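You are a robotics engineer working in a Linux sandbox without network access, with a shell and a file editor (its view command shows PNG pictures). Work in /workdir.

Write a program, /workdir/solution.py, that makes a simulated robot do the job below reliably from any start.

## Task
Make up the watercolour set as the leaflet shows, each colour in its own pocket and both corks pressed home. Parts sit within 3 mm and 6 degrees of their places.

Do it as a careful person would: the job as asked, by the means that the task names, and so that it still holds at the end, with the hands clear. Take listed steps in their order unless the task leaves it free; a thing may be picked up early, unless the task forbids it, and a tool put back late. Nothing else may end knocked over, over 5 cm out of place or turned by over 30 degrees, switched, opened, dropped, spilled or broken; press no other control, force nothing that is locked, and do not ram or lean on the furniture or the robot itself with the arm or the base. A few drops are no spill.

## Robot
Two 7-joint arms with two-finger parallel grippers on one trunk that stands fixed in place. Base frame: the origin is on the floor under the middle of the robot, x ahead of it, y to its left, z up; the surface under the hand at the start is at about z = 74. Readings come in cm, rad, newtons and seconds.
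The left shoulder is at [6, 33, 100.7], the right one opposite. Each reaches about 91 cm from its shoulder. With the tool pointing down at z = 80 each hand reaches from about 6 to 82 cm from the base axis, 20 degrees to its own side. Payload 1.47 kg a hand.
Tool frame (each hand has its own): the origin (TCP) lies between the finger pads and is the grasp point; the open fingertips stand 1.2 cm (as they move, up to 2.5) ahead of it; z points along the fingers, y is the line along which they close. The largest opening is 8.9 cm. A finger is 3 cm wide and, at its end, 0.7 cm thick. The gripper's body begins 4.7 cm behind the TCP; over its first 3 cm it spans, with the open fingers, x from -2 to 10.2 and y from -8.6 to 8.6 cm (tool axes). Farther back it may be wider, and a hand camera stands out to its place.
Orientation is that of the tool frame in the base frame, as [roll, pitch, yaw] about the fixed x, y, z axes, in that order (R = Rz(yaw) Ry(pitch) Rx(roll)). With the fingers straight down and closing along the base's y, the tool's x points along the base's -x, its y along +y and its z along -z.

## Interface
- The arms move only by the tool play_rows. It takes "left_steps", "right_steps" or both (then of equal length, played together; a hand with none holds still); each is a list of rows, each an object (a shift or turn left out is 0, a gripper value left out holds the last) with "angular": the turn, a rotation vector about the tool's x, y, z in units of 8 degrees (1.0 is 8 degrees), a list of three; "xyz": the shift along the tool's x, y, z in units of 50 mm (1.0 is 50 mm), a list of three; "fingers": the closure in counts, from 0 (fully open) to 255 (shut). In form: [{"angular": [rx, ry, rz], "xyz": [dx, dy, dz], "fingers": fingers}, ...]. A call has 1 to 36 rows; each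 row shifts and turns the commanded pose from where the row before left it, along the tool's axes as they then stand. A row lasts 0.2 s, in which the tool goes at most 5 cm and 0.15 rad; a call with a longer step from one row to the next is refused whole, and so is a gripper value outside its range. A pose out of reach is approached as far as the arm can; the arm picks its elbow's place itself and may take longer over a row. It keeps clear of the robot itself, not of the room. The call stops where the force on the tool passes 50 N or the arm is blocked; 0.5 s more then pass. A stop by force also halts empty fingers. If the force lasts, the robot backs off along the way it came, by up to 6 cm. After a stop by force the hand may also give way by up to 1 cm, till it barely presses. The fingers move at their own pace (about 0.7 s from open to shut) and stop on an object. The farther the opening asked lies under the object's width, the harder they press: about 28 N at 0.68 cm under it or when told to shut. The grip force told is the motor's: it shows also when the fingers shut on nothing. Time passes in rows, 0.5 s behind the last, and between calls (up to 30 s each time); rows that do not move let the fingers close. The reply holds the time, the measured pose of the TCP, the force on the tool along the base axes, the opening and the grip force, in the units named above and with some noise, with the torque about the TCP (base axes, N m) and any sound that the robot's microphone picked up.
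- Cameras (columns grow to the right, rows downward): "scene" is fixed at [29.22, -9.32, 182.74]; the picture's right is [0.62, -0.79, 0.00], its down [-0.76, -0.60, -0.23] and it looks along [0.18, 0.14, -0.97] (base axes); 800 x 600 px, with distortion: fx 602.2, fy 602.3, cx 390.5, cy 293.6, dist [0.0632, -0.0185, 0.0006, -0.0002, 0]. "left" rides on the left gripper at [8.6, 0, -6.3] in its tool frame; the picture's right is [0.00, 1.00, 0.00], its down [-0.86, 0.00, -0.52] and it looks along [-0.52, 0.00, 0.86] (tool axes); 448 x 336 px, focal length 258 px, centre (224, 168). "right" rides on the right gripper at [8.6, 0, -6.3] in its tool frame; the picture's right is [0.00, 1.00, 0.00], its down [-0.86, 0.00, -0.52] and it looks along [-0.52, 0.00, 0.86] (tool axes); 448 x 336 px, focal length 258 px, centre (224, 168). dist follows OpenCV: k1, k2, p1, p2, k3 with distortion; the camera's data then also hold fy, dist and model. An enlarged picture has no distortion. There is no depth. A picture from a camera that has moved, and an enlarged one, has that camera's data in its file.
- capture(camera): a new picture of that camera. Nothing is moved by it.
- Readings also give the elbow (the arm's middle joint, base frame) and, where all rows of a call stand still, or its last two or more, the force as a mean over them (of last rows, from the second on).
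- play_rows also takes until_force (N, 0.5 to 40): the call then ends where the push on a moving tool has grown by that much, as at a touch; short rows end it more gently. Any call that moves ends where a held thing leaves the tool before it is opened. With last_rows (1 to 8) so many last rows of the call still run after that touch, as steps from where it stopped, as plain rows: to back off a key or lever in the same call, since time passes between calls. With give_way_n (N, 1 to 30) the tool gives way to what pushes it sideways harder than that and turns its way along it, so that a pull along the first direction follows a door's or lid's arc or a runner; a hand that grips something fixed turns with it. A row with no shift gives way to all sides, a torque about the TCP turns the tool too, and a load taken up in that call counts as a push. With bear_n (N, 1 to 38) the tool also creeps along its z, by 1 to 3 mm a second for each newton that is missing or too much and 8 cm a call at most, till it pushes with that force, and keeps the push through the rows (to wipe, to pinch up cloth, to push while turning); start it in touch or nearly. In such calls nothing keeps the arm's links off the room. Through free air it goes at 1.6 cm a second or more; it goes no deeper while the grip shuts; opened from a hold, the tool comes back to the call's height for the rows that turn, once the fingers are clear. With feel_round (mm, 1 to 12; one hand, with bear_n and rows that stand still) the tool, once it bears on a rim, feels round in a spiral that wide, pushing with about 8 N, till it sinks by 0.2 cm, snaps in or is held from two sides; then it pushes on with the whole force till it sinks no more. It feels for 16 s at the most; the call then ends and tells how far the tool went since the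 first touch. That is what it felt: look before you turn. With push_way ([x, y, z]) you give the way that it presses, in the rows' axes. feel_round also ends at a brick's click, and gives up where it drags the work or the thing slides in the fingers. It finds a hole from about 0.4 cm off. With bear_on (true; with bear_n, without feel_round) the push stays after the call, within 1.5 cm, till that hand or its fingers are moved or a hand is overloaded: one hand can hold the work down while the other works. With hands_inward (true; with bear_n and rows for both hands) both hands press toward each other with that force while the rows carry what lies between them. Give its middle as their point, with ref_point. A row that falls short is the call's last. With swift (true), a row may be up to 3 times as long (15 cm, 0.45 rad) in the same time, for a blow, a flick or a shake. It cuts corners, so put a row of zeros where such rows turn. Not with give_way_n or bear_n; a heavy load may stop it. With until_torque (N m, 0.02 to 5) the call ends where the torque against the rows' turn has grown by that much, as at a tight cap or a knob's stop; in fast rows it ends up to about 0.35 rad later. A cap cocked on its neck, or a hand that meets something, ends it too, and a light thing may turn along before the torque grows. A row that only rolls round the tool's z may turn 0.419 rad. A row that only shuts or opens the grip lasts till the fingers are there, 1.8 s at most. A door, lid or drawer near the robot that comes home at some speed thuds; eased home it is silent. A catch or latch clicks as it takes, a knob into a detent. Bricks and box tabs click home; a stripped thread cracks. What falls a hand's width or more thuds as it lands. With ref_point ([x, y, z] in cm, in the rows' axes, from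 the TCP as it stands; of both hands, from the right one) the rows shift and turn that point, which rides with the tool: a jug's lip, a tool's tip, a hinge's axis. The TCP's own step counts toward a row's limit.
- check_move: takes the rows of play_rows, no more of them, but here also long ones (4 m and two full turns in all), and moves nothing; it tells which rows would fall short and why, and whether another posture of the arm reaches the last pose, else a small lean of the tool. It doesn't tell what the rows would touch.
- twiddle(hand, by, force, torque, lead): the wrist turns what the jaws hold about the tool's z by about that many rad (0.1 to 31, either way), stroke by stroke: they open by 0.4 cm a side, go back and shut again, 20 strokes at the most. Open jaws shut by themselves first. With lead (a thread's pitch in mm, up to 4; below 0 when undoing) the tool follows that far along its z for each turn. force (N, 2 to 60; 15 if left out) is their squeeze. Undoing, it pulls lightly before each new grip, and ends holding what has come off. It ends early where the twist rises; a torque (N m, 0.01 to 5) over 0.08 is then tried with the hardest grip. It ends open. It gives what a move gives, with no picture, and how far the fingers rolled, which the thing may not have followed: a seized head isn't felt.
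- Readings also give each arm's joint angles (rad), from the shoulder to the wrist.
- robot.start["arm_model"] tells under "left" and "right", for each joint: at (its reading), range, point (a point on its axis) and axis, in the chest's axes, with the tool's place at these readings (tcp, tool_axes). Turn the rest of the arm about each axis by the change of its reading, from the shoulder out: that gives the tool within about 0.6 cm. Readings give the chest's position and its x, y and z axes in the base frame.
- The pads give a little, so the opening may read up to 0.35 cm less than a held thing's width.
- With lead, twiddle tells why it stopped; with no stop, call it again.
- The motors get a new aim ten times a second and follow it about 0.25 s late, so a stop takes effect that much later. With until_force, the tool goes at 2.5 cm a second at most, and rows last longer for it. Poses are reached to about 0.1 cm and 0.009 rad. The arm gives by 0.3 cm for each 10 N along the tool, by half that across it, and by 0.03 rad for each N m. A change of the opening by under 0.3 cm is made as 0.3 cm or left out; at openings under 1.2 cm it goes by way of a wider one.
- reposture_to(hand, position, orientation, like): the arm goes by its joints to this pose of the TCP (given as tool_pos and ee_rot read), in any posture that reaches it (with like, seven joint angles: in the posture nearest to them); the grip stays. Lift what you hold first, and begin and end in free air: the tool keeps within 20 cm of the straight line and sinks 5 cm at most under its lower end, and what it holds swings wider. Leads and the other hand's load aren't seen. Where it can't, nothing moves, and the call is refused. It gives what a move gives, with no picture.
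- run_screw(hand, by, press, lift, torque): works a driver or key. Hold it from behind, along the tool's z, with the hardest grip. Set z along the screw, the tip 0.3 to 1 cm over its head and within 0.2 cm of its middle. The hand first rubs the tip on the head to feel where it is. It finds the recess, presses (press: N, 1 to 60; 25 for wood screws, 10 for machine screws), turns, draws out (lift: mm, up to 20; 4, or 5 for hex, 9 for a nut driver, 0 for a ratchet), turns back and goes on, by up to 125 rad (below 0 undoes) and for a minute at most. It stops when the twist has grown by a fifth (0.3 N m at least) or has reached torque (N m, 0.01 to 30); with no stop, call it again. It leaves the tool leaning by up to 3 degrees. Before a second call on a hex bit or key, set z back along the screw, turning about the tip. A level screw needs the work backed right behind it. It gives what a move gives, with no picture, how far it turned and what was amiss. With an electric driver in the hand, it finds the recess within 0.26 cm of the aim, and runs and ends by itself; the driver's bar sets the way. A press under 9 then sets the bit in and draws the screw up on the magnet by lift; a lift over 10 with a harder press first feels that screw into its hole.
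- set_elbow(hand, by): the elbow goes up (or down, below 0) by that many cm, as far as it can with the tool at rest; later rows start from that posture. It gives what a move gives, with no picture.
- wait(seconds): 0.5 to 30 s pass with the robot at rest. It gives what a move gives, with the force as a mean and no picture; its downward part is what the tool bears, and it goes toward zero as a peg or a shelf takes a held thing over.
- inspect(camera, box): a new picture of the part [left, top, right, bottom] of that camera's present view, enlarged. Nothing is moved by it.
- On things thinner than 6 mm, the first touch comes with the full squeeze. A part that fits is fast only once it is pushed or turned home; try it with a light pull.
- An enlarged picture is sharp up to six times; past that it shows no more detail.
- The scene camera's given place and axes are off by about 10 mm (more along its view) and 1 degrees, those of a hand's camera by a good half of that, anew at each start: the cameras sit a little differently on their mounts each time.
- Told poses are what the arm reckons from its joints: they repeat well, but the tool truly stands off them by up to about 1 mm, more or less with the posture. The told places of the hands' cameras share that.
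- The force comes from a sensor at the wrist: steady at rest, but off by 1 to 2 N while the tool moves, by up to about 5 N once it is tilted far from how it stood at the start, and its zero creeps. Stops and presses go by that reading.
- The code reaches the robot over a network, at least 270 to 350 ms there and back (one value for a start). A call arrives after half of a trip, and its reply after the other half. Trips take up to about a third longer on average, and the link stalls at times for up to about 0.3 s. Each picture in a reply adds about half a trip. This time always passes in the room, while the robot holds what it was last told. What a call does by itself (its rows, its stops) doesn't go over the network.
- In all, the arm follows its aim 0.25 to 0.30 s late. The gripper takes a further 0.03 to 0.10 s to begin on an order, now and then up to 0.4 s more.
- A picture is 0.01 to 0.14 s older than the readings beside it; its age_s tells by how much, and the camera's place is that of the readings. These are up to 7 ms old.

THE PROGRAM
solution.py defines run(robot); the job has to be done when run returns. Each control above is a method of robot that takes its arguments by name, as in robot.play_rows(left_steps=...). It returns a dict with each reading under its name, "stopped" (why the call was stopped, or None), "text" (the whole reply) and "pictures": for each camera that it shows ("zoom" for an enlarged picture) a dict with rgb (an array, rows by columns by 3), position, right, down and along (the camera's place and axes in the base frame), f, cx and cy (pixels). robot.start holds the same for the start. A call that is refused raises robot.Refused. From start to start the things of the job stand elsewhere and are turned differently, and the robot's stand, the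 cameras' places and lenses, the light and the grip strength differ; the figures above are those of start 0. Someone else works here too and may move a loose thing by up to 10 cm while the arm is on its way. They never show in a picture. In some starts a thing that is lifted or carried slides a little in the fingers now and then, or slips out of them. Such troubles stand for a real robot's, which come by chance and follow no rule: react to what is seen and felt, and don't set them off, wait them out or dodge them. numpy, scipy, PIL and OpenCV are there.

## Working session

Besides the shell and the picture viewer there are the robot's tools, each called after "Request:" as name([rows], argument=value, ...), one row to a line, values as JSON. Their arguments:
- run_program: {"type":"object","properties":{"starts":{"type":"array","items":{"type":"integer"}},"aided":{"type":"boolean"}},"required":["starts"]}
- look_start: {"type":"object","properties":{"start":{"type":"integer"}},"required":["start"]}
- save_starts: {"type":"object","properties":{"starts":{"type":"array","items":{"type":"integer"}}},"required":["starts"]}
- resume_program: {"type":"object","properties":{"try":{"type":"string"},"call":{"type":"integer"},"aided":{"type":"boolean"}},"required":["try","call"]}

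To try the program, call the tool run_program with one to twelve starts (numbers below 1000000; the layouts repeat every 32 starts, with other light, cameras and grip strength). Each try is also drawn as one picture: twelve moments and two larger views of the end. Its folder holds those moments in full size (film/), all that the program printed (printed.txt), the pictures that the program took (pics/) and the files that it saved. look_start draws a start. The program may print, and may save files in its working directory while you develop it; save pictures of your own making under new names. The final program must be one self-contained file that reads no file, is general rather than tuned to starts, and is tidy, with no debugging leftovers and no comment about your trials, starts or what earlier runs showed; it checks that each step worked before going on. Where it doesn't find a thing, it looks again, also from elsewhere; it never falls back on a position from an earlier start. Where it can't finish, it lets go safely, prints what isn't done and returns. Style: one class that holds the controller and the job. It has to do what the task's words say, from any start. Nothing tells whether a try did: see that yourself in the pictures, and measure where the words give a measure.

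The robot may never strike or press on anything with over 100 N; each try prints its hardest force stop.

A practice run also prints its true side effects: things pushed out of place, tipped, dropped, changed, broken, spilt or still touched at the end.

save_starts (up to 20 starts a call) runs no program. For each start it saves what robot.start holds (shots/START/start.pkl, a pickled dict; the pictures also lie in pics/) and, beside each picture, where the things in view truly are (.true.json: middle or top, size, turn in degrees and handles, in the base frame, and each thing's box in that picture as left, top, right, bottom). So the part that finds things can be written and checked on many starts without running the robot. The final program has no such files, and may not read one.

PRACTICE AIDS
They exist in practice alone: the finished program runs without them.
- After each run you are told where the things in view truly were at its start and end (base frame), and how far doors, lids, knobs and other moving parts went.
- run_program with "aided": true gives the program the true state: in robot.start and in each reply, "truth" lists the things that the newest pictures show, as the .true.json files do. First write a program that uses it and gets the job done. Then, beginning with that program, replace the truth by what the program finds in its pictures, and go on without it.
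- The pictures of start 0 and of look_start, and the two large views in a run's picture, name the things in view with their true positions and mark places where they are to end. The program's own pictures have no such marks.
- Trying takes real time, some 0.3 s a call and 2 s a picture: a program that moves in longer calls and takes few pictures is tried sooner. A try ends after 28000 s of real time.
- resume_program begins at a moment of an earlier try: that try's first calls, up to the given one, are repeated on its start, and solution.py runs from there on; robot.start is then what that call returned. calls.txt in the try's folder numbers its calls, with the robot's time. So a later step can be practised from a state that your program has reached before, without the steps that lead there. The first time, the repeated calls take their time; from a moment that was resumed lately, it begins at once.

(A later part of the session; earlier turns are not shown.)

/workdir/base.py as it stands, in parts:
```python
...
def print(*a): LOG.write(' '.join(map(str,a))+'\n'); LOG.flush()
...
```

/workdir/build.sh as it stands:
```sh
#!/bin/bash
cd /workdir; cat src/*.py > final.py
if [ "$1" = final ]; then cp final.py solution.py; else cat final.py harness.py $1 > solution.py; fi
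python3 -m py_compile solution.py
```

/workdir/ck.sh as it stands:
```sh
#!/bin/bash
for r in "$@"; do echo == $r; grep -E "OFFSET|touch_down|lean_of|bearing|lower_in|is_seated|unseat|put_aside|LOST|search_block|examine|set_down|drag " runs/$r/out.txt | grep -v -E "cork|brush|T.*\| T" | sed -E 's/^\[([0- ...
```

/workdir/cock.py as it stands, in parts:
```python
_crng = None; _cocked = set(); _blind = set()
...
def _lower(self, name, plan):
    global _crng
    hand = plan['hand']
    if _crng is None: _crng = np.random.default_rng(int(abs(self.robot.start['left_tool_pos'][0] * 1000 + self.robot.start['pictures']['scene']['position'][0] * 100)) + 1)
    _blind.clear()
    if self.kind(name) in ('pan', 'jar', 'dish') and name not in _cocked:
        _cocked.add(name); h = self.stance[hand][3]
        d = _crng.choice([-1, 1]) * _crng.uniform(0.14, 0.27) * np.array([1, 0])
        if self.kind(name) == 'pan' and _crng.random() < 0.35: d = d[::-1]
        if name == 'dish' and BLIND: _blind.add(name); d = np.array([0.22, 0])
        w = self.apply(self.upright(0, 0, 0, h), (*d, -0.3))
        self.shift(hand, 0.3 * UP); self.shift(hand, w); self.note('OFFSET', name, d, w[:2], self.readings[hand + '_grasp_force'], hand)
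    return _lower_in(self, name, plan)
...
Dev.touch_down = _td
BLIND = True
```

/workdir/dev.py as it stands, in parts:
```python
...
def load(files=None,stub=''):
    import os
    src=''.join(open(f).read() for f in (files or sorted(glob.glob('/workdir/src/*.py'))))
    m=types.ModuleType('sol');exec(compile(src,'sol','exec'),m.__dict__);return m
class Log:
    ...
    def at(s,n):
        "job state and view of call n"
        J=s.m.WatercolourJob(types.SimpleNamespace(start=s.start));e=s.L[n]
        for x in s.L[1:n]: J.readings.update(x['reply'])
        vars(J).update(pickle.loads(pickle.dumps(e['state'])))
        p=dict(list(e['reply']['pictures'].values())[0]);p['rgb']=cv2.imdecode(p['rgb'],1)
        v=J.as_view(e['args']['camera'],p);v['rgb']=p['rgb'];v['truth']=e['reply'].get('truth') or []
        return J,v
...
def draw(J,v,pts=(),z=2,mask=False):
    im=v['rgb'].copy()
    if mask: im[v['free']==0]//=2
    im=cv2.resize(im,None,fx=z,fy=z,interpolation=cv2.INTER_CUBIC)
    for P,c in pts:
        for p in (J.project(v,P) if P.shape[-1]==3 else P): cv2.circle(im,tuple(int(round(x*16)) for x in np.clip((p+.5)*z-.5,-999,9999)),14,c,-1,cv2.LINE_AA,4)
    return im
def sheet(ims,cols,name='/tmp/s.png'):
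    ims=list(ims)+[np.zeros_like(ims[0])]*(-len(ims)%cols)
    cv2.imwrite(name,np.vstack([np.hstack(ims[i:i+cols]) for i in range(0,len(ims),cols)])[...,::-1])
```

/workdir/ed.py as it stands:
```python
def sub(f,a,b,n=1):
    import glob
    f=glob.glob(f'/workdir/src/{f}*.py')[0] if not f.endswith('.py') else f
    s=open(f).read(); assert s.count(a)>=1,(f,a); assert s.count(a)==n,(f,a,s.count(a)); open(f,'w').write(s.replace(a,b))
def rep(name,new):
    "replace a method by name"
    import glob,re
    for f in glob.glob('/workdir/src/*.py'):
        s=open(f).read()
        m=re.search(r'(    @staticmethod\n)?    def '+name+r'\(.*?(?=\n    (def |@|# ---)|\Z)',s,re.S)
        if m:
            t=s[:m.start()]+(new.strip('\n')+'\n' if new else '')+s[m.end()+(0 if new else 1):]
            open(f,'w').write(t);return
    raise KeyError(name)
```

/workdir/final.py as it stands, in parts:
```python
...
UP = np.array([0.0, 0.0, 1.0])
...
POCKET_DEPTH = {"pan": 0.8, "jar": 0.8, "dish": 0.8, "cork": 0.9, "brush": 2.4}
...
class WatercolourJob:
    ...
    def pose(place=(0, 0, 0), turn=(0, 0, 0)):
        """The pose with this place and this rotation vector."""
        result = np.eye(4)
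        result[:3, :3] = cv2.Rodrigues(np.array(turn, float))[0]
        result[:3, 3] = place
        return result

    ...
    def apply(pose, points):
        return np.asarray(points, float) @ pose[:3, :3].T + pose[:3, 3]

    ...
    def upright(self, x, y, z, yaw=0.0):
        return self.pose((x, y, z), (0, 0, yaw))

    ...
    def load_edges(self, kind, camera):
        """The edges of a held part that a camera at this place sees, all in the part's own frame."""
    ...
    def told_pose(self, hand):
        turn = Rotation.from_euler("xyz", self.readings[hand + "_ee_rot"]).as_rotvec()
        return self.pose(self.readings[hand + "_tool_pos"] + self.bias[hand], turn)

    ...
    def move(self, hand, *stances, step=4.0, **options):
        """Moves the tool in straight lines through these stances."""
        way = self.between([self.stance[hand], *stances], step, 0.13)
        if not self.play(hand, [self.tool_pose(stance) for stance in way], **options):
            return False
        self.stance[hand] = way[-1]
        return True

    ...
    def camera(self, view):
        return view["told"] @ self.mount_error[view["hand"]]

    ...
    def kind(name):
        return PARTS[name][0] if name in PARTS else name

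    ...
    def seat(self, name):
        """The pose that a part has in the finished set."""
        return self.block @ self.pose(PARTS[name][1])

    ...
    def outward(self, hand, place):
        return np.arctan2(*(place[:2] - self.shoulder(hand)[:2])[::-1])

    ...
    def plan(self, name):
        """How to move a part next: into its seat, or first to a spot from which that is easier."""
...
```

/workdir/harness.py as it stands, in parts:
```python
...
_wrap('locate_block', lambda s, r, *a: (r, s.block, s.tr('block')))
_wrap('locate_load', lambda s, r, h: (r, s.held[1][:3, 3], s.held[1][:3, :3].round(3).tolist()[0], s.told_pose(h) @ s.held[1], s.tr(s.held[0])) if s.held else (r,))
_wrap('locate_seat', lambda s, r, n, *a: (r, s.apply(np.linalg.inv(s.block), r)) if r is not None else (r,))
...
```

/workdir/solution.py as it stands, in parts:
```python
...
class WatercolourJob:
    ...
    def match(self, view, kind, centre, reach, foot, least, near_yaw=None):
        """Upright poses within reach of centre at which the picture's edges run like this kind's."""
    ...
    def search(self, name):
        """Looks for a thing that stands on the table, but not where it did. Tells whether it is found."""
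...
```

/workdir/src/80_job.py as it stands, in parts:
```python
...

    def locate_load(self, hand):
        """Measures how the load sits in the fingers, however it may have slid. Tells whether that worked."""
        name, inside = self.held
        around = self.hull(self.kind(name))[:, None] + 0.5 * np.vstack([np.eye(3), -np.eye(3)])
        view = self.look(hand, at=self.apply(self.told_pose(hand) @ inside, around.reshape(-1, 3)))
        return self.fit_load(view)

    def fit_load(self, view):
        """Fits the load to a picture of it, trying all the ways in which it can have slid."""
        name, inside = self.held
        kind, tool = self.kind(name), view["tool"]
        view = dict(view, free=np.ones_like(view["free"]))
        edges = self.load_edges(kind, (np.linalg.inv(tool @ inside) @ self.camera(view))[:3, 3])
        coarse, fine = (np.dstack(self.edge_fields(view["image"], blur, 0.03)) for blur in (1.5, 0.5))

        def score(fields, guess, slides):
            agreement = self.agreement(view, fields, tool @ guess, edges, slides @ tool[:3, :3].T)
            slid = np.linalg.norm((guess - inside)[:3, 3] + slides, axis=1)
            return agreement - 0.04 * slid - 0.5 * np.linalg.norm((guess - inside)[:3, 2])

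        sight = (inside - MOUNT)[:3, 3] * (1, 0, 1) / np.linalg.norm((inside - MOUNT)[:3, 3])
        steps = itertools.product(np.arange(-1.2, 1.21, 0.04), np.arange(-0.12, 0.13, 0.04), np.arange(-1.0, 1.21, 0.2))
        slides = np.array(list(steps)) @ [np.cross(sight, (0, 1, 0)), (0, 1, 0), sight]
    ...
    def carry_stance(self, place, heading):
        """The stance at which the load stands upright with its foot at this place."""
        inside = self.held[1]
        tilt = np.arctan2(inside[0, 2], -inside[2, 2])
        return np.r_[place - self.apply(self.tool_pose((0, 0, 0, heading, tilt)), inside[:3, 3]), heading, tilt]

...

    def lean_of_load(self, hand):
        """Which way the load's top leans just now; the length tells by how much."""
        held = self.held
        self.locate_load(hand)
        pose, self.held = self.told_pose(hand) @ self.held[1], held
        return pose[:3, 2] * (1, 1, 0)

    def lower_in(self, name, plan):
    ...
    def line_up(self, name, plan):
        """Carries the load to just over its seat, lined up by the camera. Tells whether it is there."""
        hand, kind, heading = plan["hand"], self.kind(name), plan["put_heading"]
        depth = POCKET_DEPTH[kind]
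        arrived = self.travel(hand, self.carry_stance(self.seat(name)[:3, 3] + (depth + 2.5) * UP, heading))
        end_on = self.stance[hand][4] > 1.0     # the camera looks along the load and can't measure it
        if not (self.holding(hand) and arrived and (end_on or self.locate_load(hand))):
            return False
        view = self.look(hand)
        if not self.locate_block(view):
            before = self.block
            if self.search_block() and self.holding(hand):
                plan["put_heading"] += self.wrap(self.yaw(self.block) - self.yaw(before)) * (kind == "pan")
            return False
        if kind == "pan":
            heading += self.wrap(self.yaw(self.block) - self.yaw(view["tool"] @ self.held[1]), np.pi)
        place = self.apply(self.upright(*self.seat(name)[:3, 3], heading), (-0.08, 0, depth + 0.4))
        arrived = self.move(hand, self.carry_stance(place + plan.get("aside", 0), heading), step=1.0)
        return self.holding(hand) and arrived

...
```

```bash
cd /workdir && ./ck.sh 036_start412 036_start301 036_start1080 036_start135 036_start1045 036_start295 | sed -E 's/=> True [-0-9.]+ \|/OK/g; s/=> False [-0-9.]+/OUT/g' | cut -c1-420
```

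```text
== 036_start412

56  yellow pan [-0.21] [-0.01 0.21] 20.00 left | td -0.03 t0 | L [-0.05 -0.6] t0 | OK
73  orange pan [0. 0.21] [0.21 0.01] 22.00 left | td 0.73 t0 | L [-0.43 0.03] t0 | B [ 1.31 0.16] | td -0.05 t0 | L [0.02 0.02] t0 | OK
96  red pan [0.21] [ 0.01 -0.21] 22.30 left | td 0.56 t0 | L [-0.19 -0.04] t0 | B [ 0.12 -1.17] | td 0.48 t0 | L [-0.19 2.3] t0 | B [-0.68 -0.27] | td 0.49 t0 | L [-0.21 2.25] t0 | B [ 0.81 -0.] | td -0.12 t0 | L [-0.04 -0.07] t0 | OK
131  pink pan [-0. -0.2] [-0.2 -0.01] 22.10 left | td -0.07 t0 | L [-0.23 -0.21] t0 | OK
148  purple pan [-0.16] [-0.16 -0.01] 19.50 left | td -0.04 t0 | L [ 0. -0.04] t0 | OK
165  blue pan [0.23] [ 0.01 -0.23] 21.80 left | td 0.60 t0 | L [ 0.11 -0.44] t0 | B [ 0.85 -1.25] | td -0.06 t0 | L [ 0.12 -0.29] t0 | OK
188  green pan [-0.15] [-0.01 0.15] 21.70 left | td 0.04 t4 | L [-0.03 0.63] t4 | OK
205  black pan [-0.19] [-0.01 0.19] 22.30 left | td -0.05 t0 | L [-0.08 0.16] t0 | OK
223  teal jar [0.15] [0.09 0.12] 18.30 right | td 0.40 t3 | L [-1.59 -1.9] t3 | B [ 1.68 1.14] | td -0.11 t0 | L [0.14 0.05] t0 | OK
246  grey jar [0.21] [0.14 0.16] 16.60 right | td 0.64 t0 | L [-0.13 0.19] t0 | B [ 1.32 0.89] | td 0.54 t0 | L [-0.39 0.05] t0 | B [ 1.58 1.49] | td -0.03 t0 | L [-0.26 0.07] t0 | OK
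313  dish [0.22] [0.12 0.18] 16.90 right | td 0.48 t6 | B [ 1.68 1.42] | td 0.40 t7 | B [ 1.18 1.59] | td 0.23 t8 | OK is_seated dish False | unseat dish | examine dish [56.75 -8.02 75.74] ([56.91 -8.03 77.21] [-0.11 -0.11 0.99]) t8 | set_down dish <46.91 -13.05 74.46 y-56.5 t0.3> t0 | examine dish [ 46.85 -13.03 74.95] ([ 46.85 -12.91 74.95] [0. 0. 1.]) t0 | td 0.20 t7 | L [-5.02 4.84] t7 | OUT | td -0.11 t1 | L [0.
== 036_start301

56  yellow pan [0.18] [ 0.01 -0.18] 21.50 left | td 0.60 t0 | L [-0.12 2.22] t0 | B [-0.22 -1.42] | td -0.05 t0 | L [ 0.02 -0.28] t0 | OK holding LOST 4.39 | examine orange pan [65.74 8.07 74.9 ] ([65.83 8.11 74.9 ] [0. 0. 1.]) t0 |
96  orange pan [-0.2] [-0.01 0.2 ] 21.40 left | td -0.04 t0 | L [-0.19 0.16] t0 | OK
113  red pan [-0.21] [-0.01 0.21] 21.90 left | td -0.06 t0 | L [-0.03 0.25] t0 | OK
130  pink pan [0.22] [ 0.01 -0.22] 21.90 left | td 0.67 t0 | L [0. 0.22] t0 | B [-2.14 -0.27] | td 0.69 t0 | L [-0.06 0.23] t0 | B [ 0.23 0.08] | td 0.75 t1 | L [-0.09 0.34] t1 | B [-0.16 -1.48] | td 0.63 t0 | L [-0.05 -0.09] t0 | B [ 1.2 -0.01] | td 0.60 t0 | L [-0.05 -0.01] t0 | B [-0.44 -0.8] | OUT | td -0.05 t0 | L [0.08 0.17] t0 | OK
182  purple pan [-0.24] [-0.24 -0.01] 22.30 left | td -0.04 t0 | L [-0.18 0.3] t0 | OK
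203  blue pan [0.15] [-0.01 0.15] 22.80 right | td -0.04 t0 | L [-0.2 0.14] t0 | OK
220  green pan [0. 0.16] [-0.16 -0.01] 22.70 right | td -0.04 t0 | L [-0.28 4.33] t0 | OK
240  black pan [-0.26] [-0.01 0.25] 22.10 left | td -0.08 t0 | L [0.1 0.09] t0 | OK
258  teal jar [-0.26] [-0.26 0. ] 21.70 right | td -0.16 t0 | L [-0.18 0.11] t0 | OK
275  grey jar [0.27] [0.16 0.21] 19.70 right | td 0.48 t4 | L [-2.17 -2.47] t4 | B [ 1.3 0.97] | td 0.33 t8 | L [-4.52 -5.57] t8 | OUT | td -0.15 t0 | L [-0.17 -0.05] t0 | OK
343  dish [0.22] [0.11 0.19] 22.10 right | td 0.23 t9 | OK is_seated dish False | unseat dish | examine dish [ 52.81 -20.57 75.71] ([ 52.93 -20.49 77.09] [-0.1 -0.14 0.99]) t9 | set_down dish <42.35 -20.60 74.27 y-63.2 t3.0> t0 | examine dish [ 42.2 -20.44 74.95] ([ 42.28 -20.48 74.95] [0. 0. 1.]) t0 | td -0.10 t0 | L [ 0.02 -0.05] t0 | OK td -0.15 t1 | is_seated yellow pan False |
== 036_start1080

56  yellow pan [0. 0.15] [0.15 0.03] 21.80 left | td -0.04 t0 | L [ 0.09 -0.03] t0 | OK
74  orange pan [-0.19] [-0.19 -0.04] 21.80 right | td 0.04 t0 | L [-0.23 -0.05] t0 | OK
91  red pan [0. 0.15] [-0.03 0.15] 21.90 right | td 0.02 t0 | L [ 0.28 -0.04] t0 | OK
111  pink pan [-0.17] [-0.16 -0.03] 21.70 left | td -0.05 t0 | L [0.56 0.18] t0 | OK
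128  purple pan [0.15] [ 0.03 -0.14] 22.20 left | td -0.05 t0 | L [-0.24 1.71] t0 | OK
145  blue pan [-0.26] [-0.26 -0.06] 22.20 left | td 0.72 t1 | L [ 0.89 -0.01] t1 | B [-1.24 0.44] | td -0.04 t1 | L [0.58 0.09] t1 | OK
171  green pan [-0.15] [-0.15 -0.03] 22.40 left | td 0.14 t0 | L [-0.2 0.02] t0 | OK
188  black pan [-0.15] [-0.14 -0.03] 22.00 left | td -0.02 t0 | L [1.74 0.4] t0 | OK
208  teal jar [0.16] [0.15 0.06] 22.20 right | td 0.51 t3 | L [-2.43 -0.65] t3 | B [ 1.72 -0.56] | td 0.40 t5 | L [-5.08 -1.7] t5 | OUT | td -0.01 t0 | L [0. 0.25] t0 | OK
238  grey jar [0.23] [0.21 0.08] 16.70 right | td 0.69 t0 | L [-0.21 0.1] t0 | B [ 1.83 1.47] | td 0.60 t1 | L [-0.58 -0.03] t1 | B [ 1.06 0.9] | td 0.45 t1 | L [-0.66 -0.01] t1 | B [ 1.9 0.4] | td -0.00 t0 | L [-0.03 0.06] t0 | OK
311  dish [0.22] [ 0.19 -0.11] 22.50 right | td 0.29 t9 | OK is_seated dish False | unseat dish | examine dish [ 63.98 -17.91 75.77] ([ 64.13 -17.95 77.25] [-0.18 0.07 0.98]) t10 | set_down dish <64.79 -41.95 74.15 y73.7 t1.0> t0 | examine dish [ 64.54 -41.8 74.95] ([ 64.75 -41.93 74.95] [0. 0. 1.]) t0 | td -0.03 t0 | L [ 0.28 -0.4] t0 | OK td 0.02 t1 | is_seated yellow pan False | is_seated purple pan False |
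== 036_start135

76  yellow pan [-0. -0.2] [-0.01 -0.2 ] 27.60 left | td 0.77 t0 | L [2.62 0.13] t0 | B [ 0.3 -1.73] | td 0.51 t0 | L [ 0.84 -0.21] t0 | B [-0.5 0.32] | td 0.61 t0 | L [ 0.19 -0.18] t0 | B [-0.4 -0.37] | td 0.61 t0 | L [ 0.29 -0.08] t0 | B [-0.02 -1.19] | td -0.03 t0 | L [ 0.32 -0.07] t0 | OK
117  orange pan [-0. -0.23] [-0.23 0.01] 26.80 left | td 0.02 t0 | L [-0.05 0.18] t0 | OK
134  red pan [0. 0.22] [ 0.22 -0.01] 27.40 left | td 0.59 t0 | L [ 0.22 -0.16] t0 | B [ 1.1 -0.09] | td -0.02 t0 | L [ 0.04 -0.95] t0 | OK
157  pink pan [0.22] [-0.01 -0.22] 27.10 left | td 0.53 t0 | L [0.29 2.2] t0 | B [-0.33 -1.15] | td 0.00 t0 | L [-0.15 -3.09] t0 | OK
181  purple pan [0.22] [ 0.22 -0.01] 27.60 right | td 0.78 t0 | L [0.3 0.13] t0 | B [ 2.2 -0.06] | td 0.23 t0 | L [-1.89 0.29] t0 | OK
204  blue pan [-0.16] [-0.01 -0.16] 27.20 right | td 0.19 t1 | L [0.02 0.07] t1 | OK
221  green pan [0. 0.21] [-0.21 0.01] 27.20 right | td 0.28 t0 | L [-0.37 0.43] t0 | OK
241  black pan [-0.19] [0.01 0.19] 27.30 left | td -0.01 t0 | L [ 0.47 -0.04] t0 | OK
259  teal jar [0.18] [0.12 0.13] 21.90 right | td 0.53 t3 | L [-1.67 -1.52] t3 | B [ 0.65 1.32] | td 0.43 t5 | L [-3.25 -2.97] t5 | B [ 1.58 1.6] | td -0.10 t0 | L [-0.03 -0.01] t0 | OK
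288  grey jar [-0.18] [-0.11 -0.14] 27.00 right | td -0.05 t0 | L [-0.1 0.07] t0 | OK
352  dish [0.22] [0.16 0.16] 28.10 right | td 0.43 t7 | B [ 1.49 -0.13] | td 0.38 t8 | B [ 1.12 1.23] | td 0.31 t9 | B [ 0.15 0.82] | td 0.25 t10 | OK is_seated dish False | unseat dish | examine dish [61.51 -1.05 75.75] ([61.55 -0.98 77.13] [-0.08 -0.15 0.99]) t9 | set_down dish <39.35 -0.94 74.19 y127.6 t2.0> t0 | examine dish [39.27 -1.14 74.95] ([39.44 -0.97 74.95] [0. 0. 1.]) t0 | td 0.12 t0 | L [0.14 0.54] t0 |
== 036_start1045

56  yellow pan [0.27] [0.27 0.01] 21.90 left | td 0.66 t0 | L [-0.1 0.17] t0 | B [ 2.17 -0.01] | td 0.57 t0 | L [-0.17 0.06] t0 | B [ 1.99 0.21] | td -0.11 t0 | L [0.45 0.1] t0 | OK
85  orange pan [0.18] [ 0.01 -0.18] 21.80 left | td 0.46 t0 | L [ 0.01 -0.07] t0 | B [ 1.06 -0.67] | td -0.11 t0 | L [-0.03 -1.83] t0 | OK
109  red pan [0. 0.24] [-0.01 0.24] 22.00 right | td -0.04 t0 | L [ 0.66 -0.01] t0 | OK set_down pink pan <52.43 -3.49 73.98 y-0.2 t0.0> t0 |
138  pink pan [0.22] [-0.01 0.22] 22.60 right | td 0.65 t0 | L [ 0.01 -0.19] t0 | B [-0.7 0.06] | td 0.82 t1 | L [-0.17 -0.7] t1 | B [ 1.7 0.24] | td 0.67 t0 | L [ 0.26 -2.74] t0 | B [ 2.15 0.46] | td 0.03 t0 | L [-0.07 0.19] t0 | OK
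173  purple pan [-0.26] [-0.26 -0.01] 22.20 right | td -0.01 t0 | L [ 0.27 -0.04] t0 | OK
193  blue pan [-0. -0.17] [-0.17 -0.01] 21.90 left | td -0.09 t0 | L [-0.21 -0.16] t0 | OK set_down green pan <54.17 14.64 73.87 y-0.6 t0.0> t0 |
224  green pan [0. 0.16] [-0.16 -0.01] 22.40 right | td 0.02 t0 | L [-0.09 0.14] t0 | OK
241  black pan [-0. -0.23] [0.23 0.01] 21.90 right | td 0.74 t0 | L [ 0.11 -0.43] t0 | B [ 1.75 1.06] | td 0.68 t0 | L [ 0.28 -0.11] t0 | B [ 1.86 0.53] | td 0.59 t0 | L [-0. -0.41] t0 | B [-0.97 1.08] | td 0.66 t0 | L [-0. -0.31] t0 | B [ 0.94 1.42] | td 0.62 t0 | L [ 0.17 -0.15] t0 | B [-1.55 0.9] | OUT | td -0.01 t0 | L [ 0.25 -0.01] t0 | OK
293  teal jar [0.15] [ 0.15 -0. ] 21.90 right | td 0.48 t2 | L [-1.62 0.26] t2 | B [ 2.13 0.36] | td -0.07 t0 | L [-0.08 0.06] t0 | OK
316  grey jar [0.27] [0.16 0.22] 21.90 right | td 0.62 t3 | L [-1.37 -2.03] t3 | B [ 1.72 0.25] | td 0.54 t4 | L [-1.84 -2.8] t3 | B [ 0.87 0.8] | td 0.42 t9 | L [-4.89 -6.96] t9 | OUT | td -0.02 t0 | L [ 0.09 -0.19] t0 | OK
390  dish [0.22] [0.11 0.19] 22.00 right | td 0.34 t9 | B [ 1.58 -0.19] | td 0.37 t11 | B [-1.67 0.62] | td 0.33 t11 | B [ 0.97 -1.53] | td 0.31 t10 | B [ 1.67 0.79] | td 0.27 t9 | OK td -0.17 t2 | is_seated yellow pan False |
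== 036_start295

76  yellow pan [-0. -0.22] [-0.01 -0.22] 24.60 left | td 0.57 t0 | L [-0.14 -0.03] t0 | B [-0.89 -1.5] | td 0.58 t0 | L [0. 0.09] t0 | B [-0.23 -0.8] | td -0.03 t0 | L [-0.02 -0.01] t0 | OK
105  orange pan [-0. -0.24] [-0.24 0.01] 27.50 left | td -0.06 t0 | L [-0.31 0.06] t0 | OK
122  red pan [-0.23] [0.01 0.23] 27.70 left | td -0.08 t0 | L [-0.11 0.25] t0 | OK
139  pink pan [-0.19] [0.01 0.19] 27.10 left | td 0.01 t0 | L [-0.1 0.09] t0 | OK holding LOST 3.44 | examine purple pan [43.77 8.84 74.9 ] ([43.78 8.79 74.9 ] [0. 0. 1.]) t0 |
177  purple pan [-0. -0.26] [-0.02 -0.26] 24.80 left | td 0.69 t1 | L [-0.27 0.14] t1 | B [ 1.01 -0.68] | td 0.48 t0 | L [-0.28 -0.03] t0 | B [-0.07 -1.33] | td -0.08 t0 | L [ 5.04 -0.34] t0 | OK
206  blue pan [0. 0.18] [ 0.17 -0.01] 27.50 left | td 0.54 t0 | L [0.11 0.14] t0 | B [ 0.53 -1.06] | td -0.08 t0 | L [-0.13 -6.37] t0 | OUT | td -0.09 t0 | L [-0.17 -4.65] t0 | OK
236  green pan [-0.15] [0.01 0.15] 27.20 left | td -0.09 t0 | L [-0.18 -0.4] t0 | OK
253  black pan [-0.26] [0.02 0.26] 27.50 left | td 0.69 t0 | L [-0.04 -0.03] t0 | B [-1.58 1.75] | td -0.09 t0 | L [-0.02 0.19] t0 | OK
279  teal jar [-0.27] [-0.18 -0.2 ] 22.10 right | td 0.01 t0 | L [-0.49 -0.39] t0 | OK
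296  grey jar [-0.22] [-0.13 -0.17] 25.30 right | td 0.03 t0 | L [-0.27 -0.3] t0 | OK
351  dish [0.22] [0.16 0.16] 27.10 right | td 0.53 t5 | B [ 2.43 0.39] | td 0.42 t8 | B [ 1.07 0.78] | td 0.33 t9 | B [-0.07 1.38] | td 0.24 t7 | OK td -0.10 t1 | is_seated orange pan False | is_seated yellow pan False |
```

```bash
cd /workdir && cat > t79.py <<'E'
from dev import *
import re,sys,os
from scipy.optimize import minimize
m=load();S=[]
for run in sorted(os.path.basename(os.path.dirname(f)) for f in glob.glob('runs/03[5-9]*/log.pkl')):
    L=open(f'runs/{run}/out.txt').read().split('\n')
    if not any('OFFSET' in l for l in L): continue
    G=Log(run,m);src=open(f'runs/{run}/solution.py').read() if os.path.exists(f'runs/{run}/solution.py') else ''
    base={'035':-.04,'036':-.08}.get(run[:3])
    for i,l in enumerate(L):
        r=re.match(r'\[(\d+) .*OFFSET (\w+ \w+|dish) ',l)
        if not r: continue
        n=int(r[1]);e=G.L[n];h='left' if 'left_steps' in e['args'] else 'right'
        from scipy.spatial.transform import Rotation as Ro
        R=Ro.from_euler('xyz',e['reply'][h+'_ee_rot']).as_matrix();head=np.arctan2(R[0,1],-R[1,1])
        d=sum(np.array(x['xyz'])*5 for x in e['args'][h+'_steps']);w=(R@d)[:2]
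        t=next(x for x in L[i:] if 'touch_down' in x);sh=float(t.split('short')[1].split()[0]);tilt=int(re.search(r' t(\d+) z',t)[1])
        rad=np.array(e['reply'][h+'_tool_pos'][:2])-(6,33*(1 if h=='left' else -1));rad/=np.linalg.norm(rad)
        S.append((*w,head,*rad,base,'pan' in r[2],sh>.3 or tilt>4,1 if h=='left' else -1))
S=np.array(S,float);print(len(S),S[:,7].mean())
N=np.random.default_rng(0).normal(size=(3000,2))
def nll(p,mode):
    hd=np.c_[np.cos(S[:,2]),np.sin(S[:,2])];pan=S[:,6]
    ax=S[:,3:5] if mode=='rad' else np.array([[1.,0]]) 
    e=S[:,:2]+hd*(S[:,5]+np.where(pan,p[0],p[1]))[:,None]+ax*p[2]
    x=(e*hd).sum(1)[:,None]+p[3]*N[:,0];y=(e[:,1]*hd[:,0]-e[:,0]*hd[:,1])[:,None]+p[4]*N[:,1]
    r=np.where(pan[:,None],np.maximum(abs(x),abs(y)),np.hypot(x,y))
    P=(1/(1+np.exp(-(r-np.where(pan,p[5],p[6])[:,None])/.005))).mean(1).clip(1e-3,1-1e-3)
    return -np.log(np.where(S[:,7],P,1-P)).sum()
np.set_printoptions(precision=3)
for mode in('rad','x'):
    r=minimize(nll,[.1,.1,.03,.04,.04,.2,.2],args=(mode,),method='Nelder-Mead',options=dict(maxiter=1500));print(mode,r.x,r.fun)
E
python3 t79.py
```

```text
110 0.5636363636363636
rad [0.047 0.078 0.131 0.045 0.065 0.213 0.168] 30.360831748763236
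x [0.128 0.185 0.038 0.069 0.028 0.209 0.146] 36.038842908787124
```

```bash
cd /workdir && grep -n "def outward" -A4 src/*.py && cat > t80.py <<'E'
from dev import *
import re,sys,os
from multiprocessing import Pool
m=load();W=m.WatercolourJob
def cases():
  for run in sorted(os.path.basename(os.path.dirname(f)) for f in glob.glob('runs/03[5-9]*/log.pkl')):
    L=open(f'runs/{run}/out.txt').read().split('\n');c=[]
    for i,l in enumerate(L):
        r=re.match(r'\[(\d+) .*lean_of_load \[(.*?)\]',l)
        if r and 'touch_down' in L[i-2] and (t:=re.search(r'short (\S+).* t(\d+) z',L[i-2])): c.append((int(r[1]),np.linalg.norm(np.array(r[2].split(),float)),float(t[1]),int(t[2])))
    yield run,c
def one(a):
    run,c=a;G=Log(run,m);out=[]
    for n,lean,short,t in c:
        J,v=G.at(n);held=J.held
        if 'pan' not in held[0]: continue
        J.load_edges=lambda k,cam:(e:=W.load_edges(J,k,cam))[e[:,2]>.8]
        ok=J.fit_load(v);l2=np.degrees(np.linalg.norm((v['tool']@J.held[1])[:2,2]))
        out.append((run,n,round(lean,1),round(l2,1),bool(ok),short,t))
    return out
if __name__=='__main__':
  with Pool(2) as p: R=sum(p.map(one,list(cases())),[])
  print(len(R),np.mean([r[4] for r in R]))
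  for r in R:
    if max(abs(r[2]-r[6]),abs(r[3]-r[6]))>3.2 or r[6]>3: print(*r)
  ims=[]
  for run,n,*_ in sorted(R,key=lambda r:r[6]-r[2])[:4]:
    J,v=Log(run,m).at(n);h=J.held[1];J.fit_load(v);P=v['tool']@J.held[1];e=J.load_edges('pan',(np.linalg.inv(P)@J.camera(v))[:3,3])
    ims.append(cv2.resize(draw(J,v,[(J.apply(P,e[:,:3]),(0,255,0))],z=1),(800,600)))
  sheet(ims,2)
E
time python3 t80.py
```

```text
src/70_plan.py:79:    def outward(self, hand, place):
src/70_plan.py-80-        return np.arctan2(*(place[:2] - self.shoulder(hand)[:2])[::-1])
src/70_plan.py-81-
src/70_plan.py-82-    def find_way(self, hand, start, goal, opening):
src/70_plan.py-83-        """The lowest clear way between two stances, drawn back toward the shoulder if need be.
136 1.0
035_start1080 260 5.1 5.7 True 0.59 5
035_start1080 264 10.7 11.6 True 0.37 11
035_start135 308 3.3 0.2 True 0.82 0
036_start295 191 5.1 0.2 True -0.08 0
036_start295 214 6.4 0.5 True -0.08 0
036_start295 221 4.7 0.5 True -0.09 0
036_start301 222 4.3 0.2 True -0.04 0
036_start412 190 0.6 6.3 True 0.04 4
real	0m35.239s
user	0m58.765s
sys	0m6.434s
```

View /tmp/s.png

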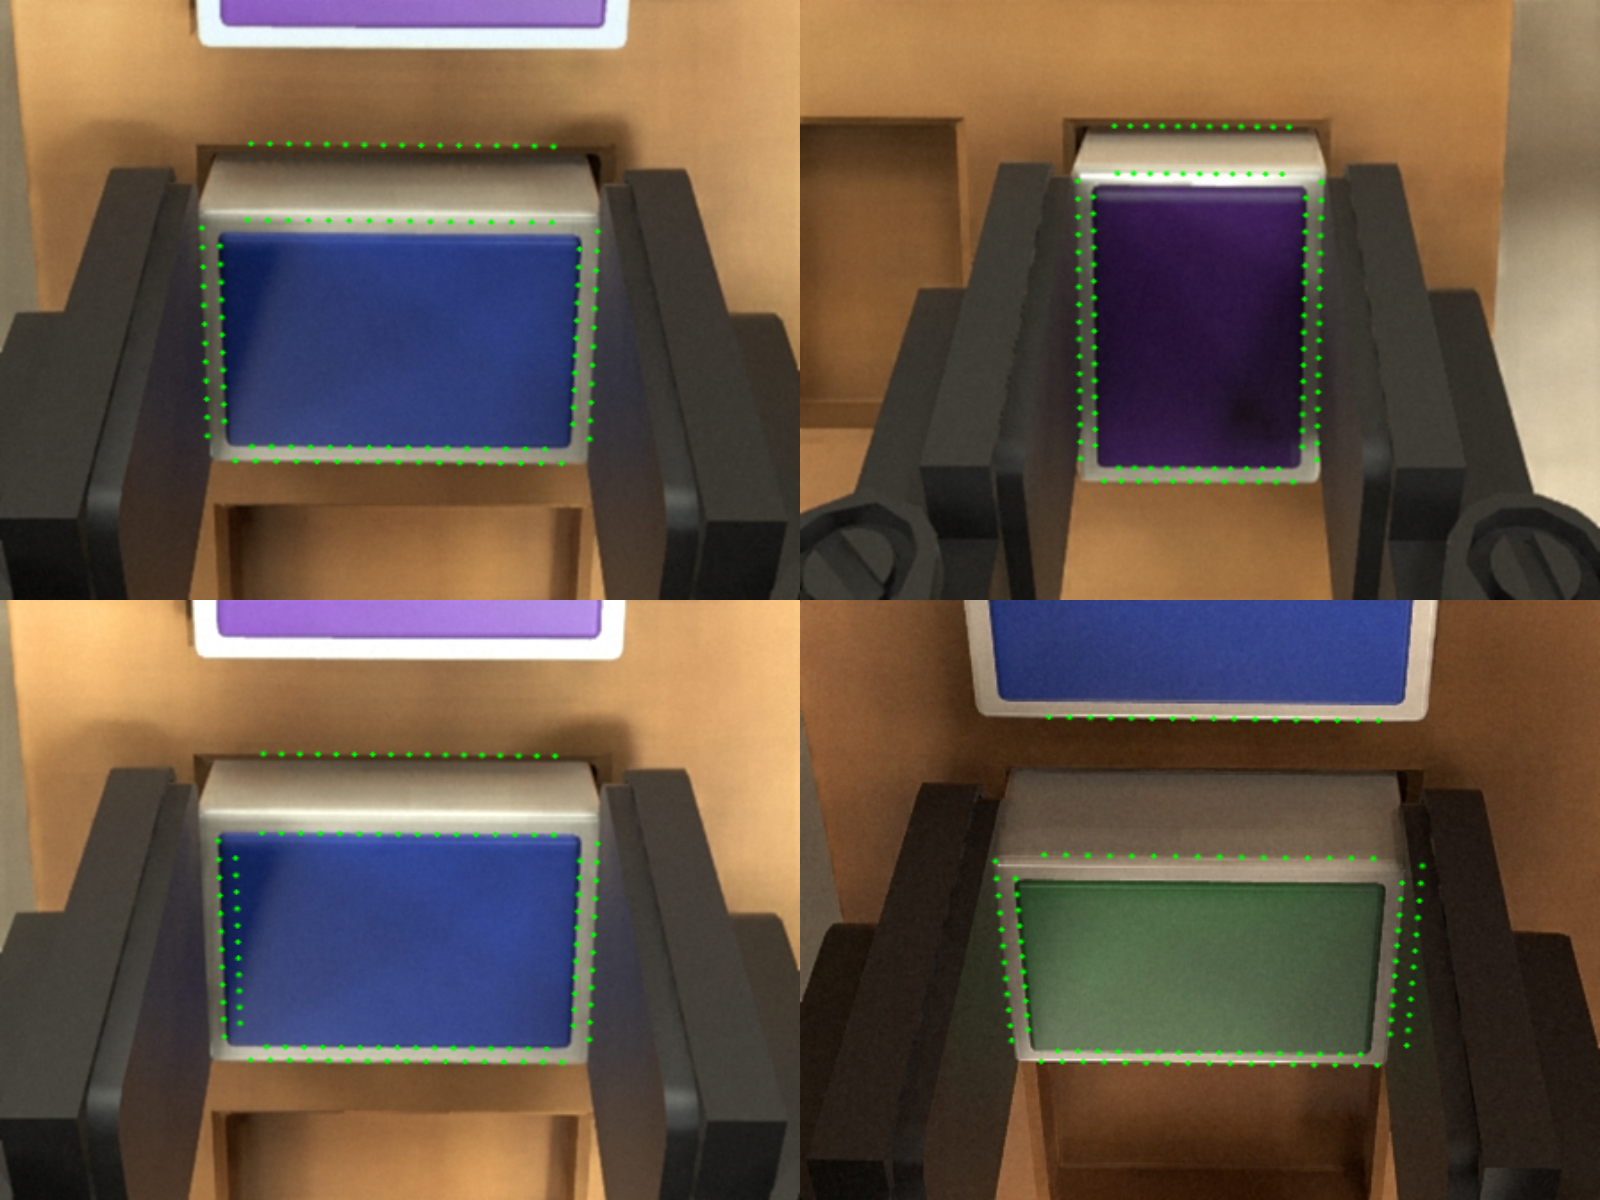

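```bash
cd /workdir && python3 - <<'E'
from ed import *
sub('80','''    def locate_load(self, hand):
        """Measures how the load sits in the fingers, however it may have slid. Tells whether that worked."""''','''    def locate_load(self, hand, sunk=0.0):
        """Measures how the load sits in the fingers, with its foot hidden so far. Tells whether that worked."""''')
sub('80','return self.fit_load(view)','return self.fit_load(view, sunk)')
sub('80','def fit_load(self, view):','def fit_load(self, view, sunk):')
sub('80','''self.camera(view))[:3, 3])
        coarse, fine =''','''self.camera(view))[:3, 3])
        edges = edges[edges[:, 2] >= sunk]
        coarse, fine =''')
rep('lean_of_load','''    def lean_of_load(self, hand):
        """Which way the top of a load in a pocket leans; the length tells by how much."""
        held = self.held
        self.locate_load(hand, POCKET_DEPTH[self.kind(held[0])])
        pose, self.held = self.told_pose(hand) @ self.held[1], held
        return pose[:3, 2] * (1, 1, 0)
''')
sub('80','''        place = self.apply(self.upright(*self.seat(name)[:3, 3], heading), (-0.08, 0, depth + 0.4))
        arrived = self.move(hand, self.carry_stance(place + plan.get("aside", 0), heading), step=1.0)
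''','''        place = self.seat(name)[:3, 3] + (depth + 0.4) * UP + plan.get("aside", 0)
        for way, drift in ((heading, 0.05), (self.outward(hand, place), 0.1)):      # a load drifts as it goes down
            place -= drift * np.array([np.cos(way), np.sin(way), 0])
        arrived = self.move(hand, self.carry_stance(place, heading), step=1.0)
''')
E
sed -i "s/_wrap('locate_load', lambda s, r, h: (r,/_wrap('locate_load', lambda s, r, h, *a: None if a else (r,/" harness.py
python3 - <<'E'
s=open('/workdir/cock.py').read()
s=s.replace("in ('pan', 'jar', 'dish') and name","in ('pan', 'jar', 'dish', 'brush') and name").replace("BLIND = True","BLIND = False").replace("_crng.uniform(0.14, 0.27)","_crng.uniform(0.13, 0.27)").replace(")) + 1)",")) + 2)").replace("if self.kind(name) == 'pan' and _crng.random() < 0.35","if _crng.random() < 0.35")
open('/workdir/cock.py','w').write(s)
E
sed -i 's/grep -v -E "cork|brush|T/grep -v -E "cork|T/' ck.sh
awk 'length>120{print FILENAME": "FNR": "length}' src/*.py; ./build.sh cock.py
```

```text
(no output)
```

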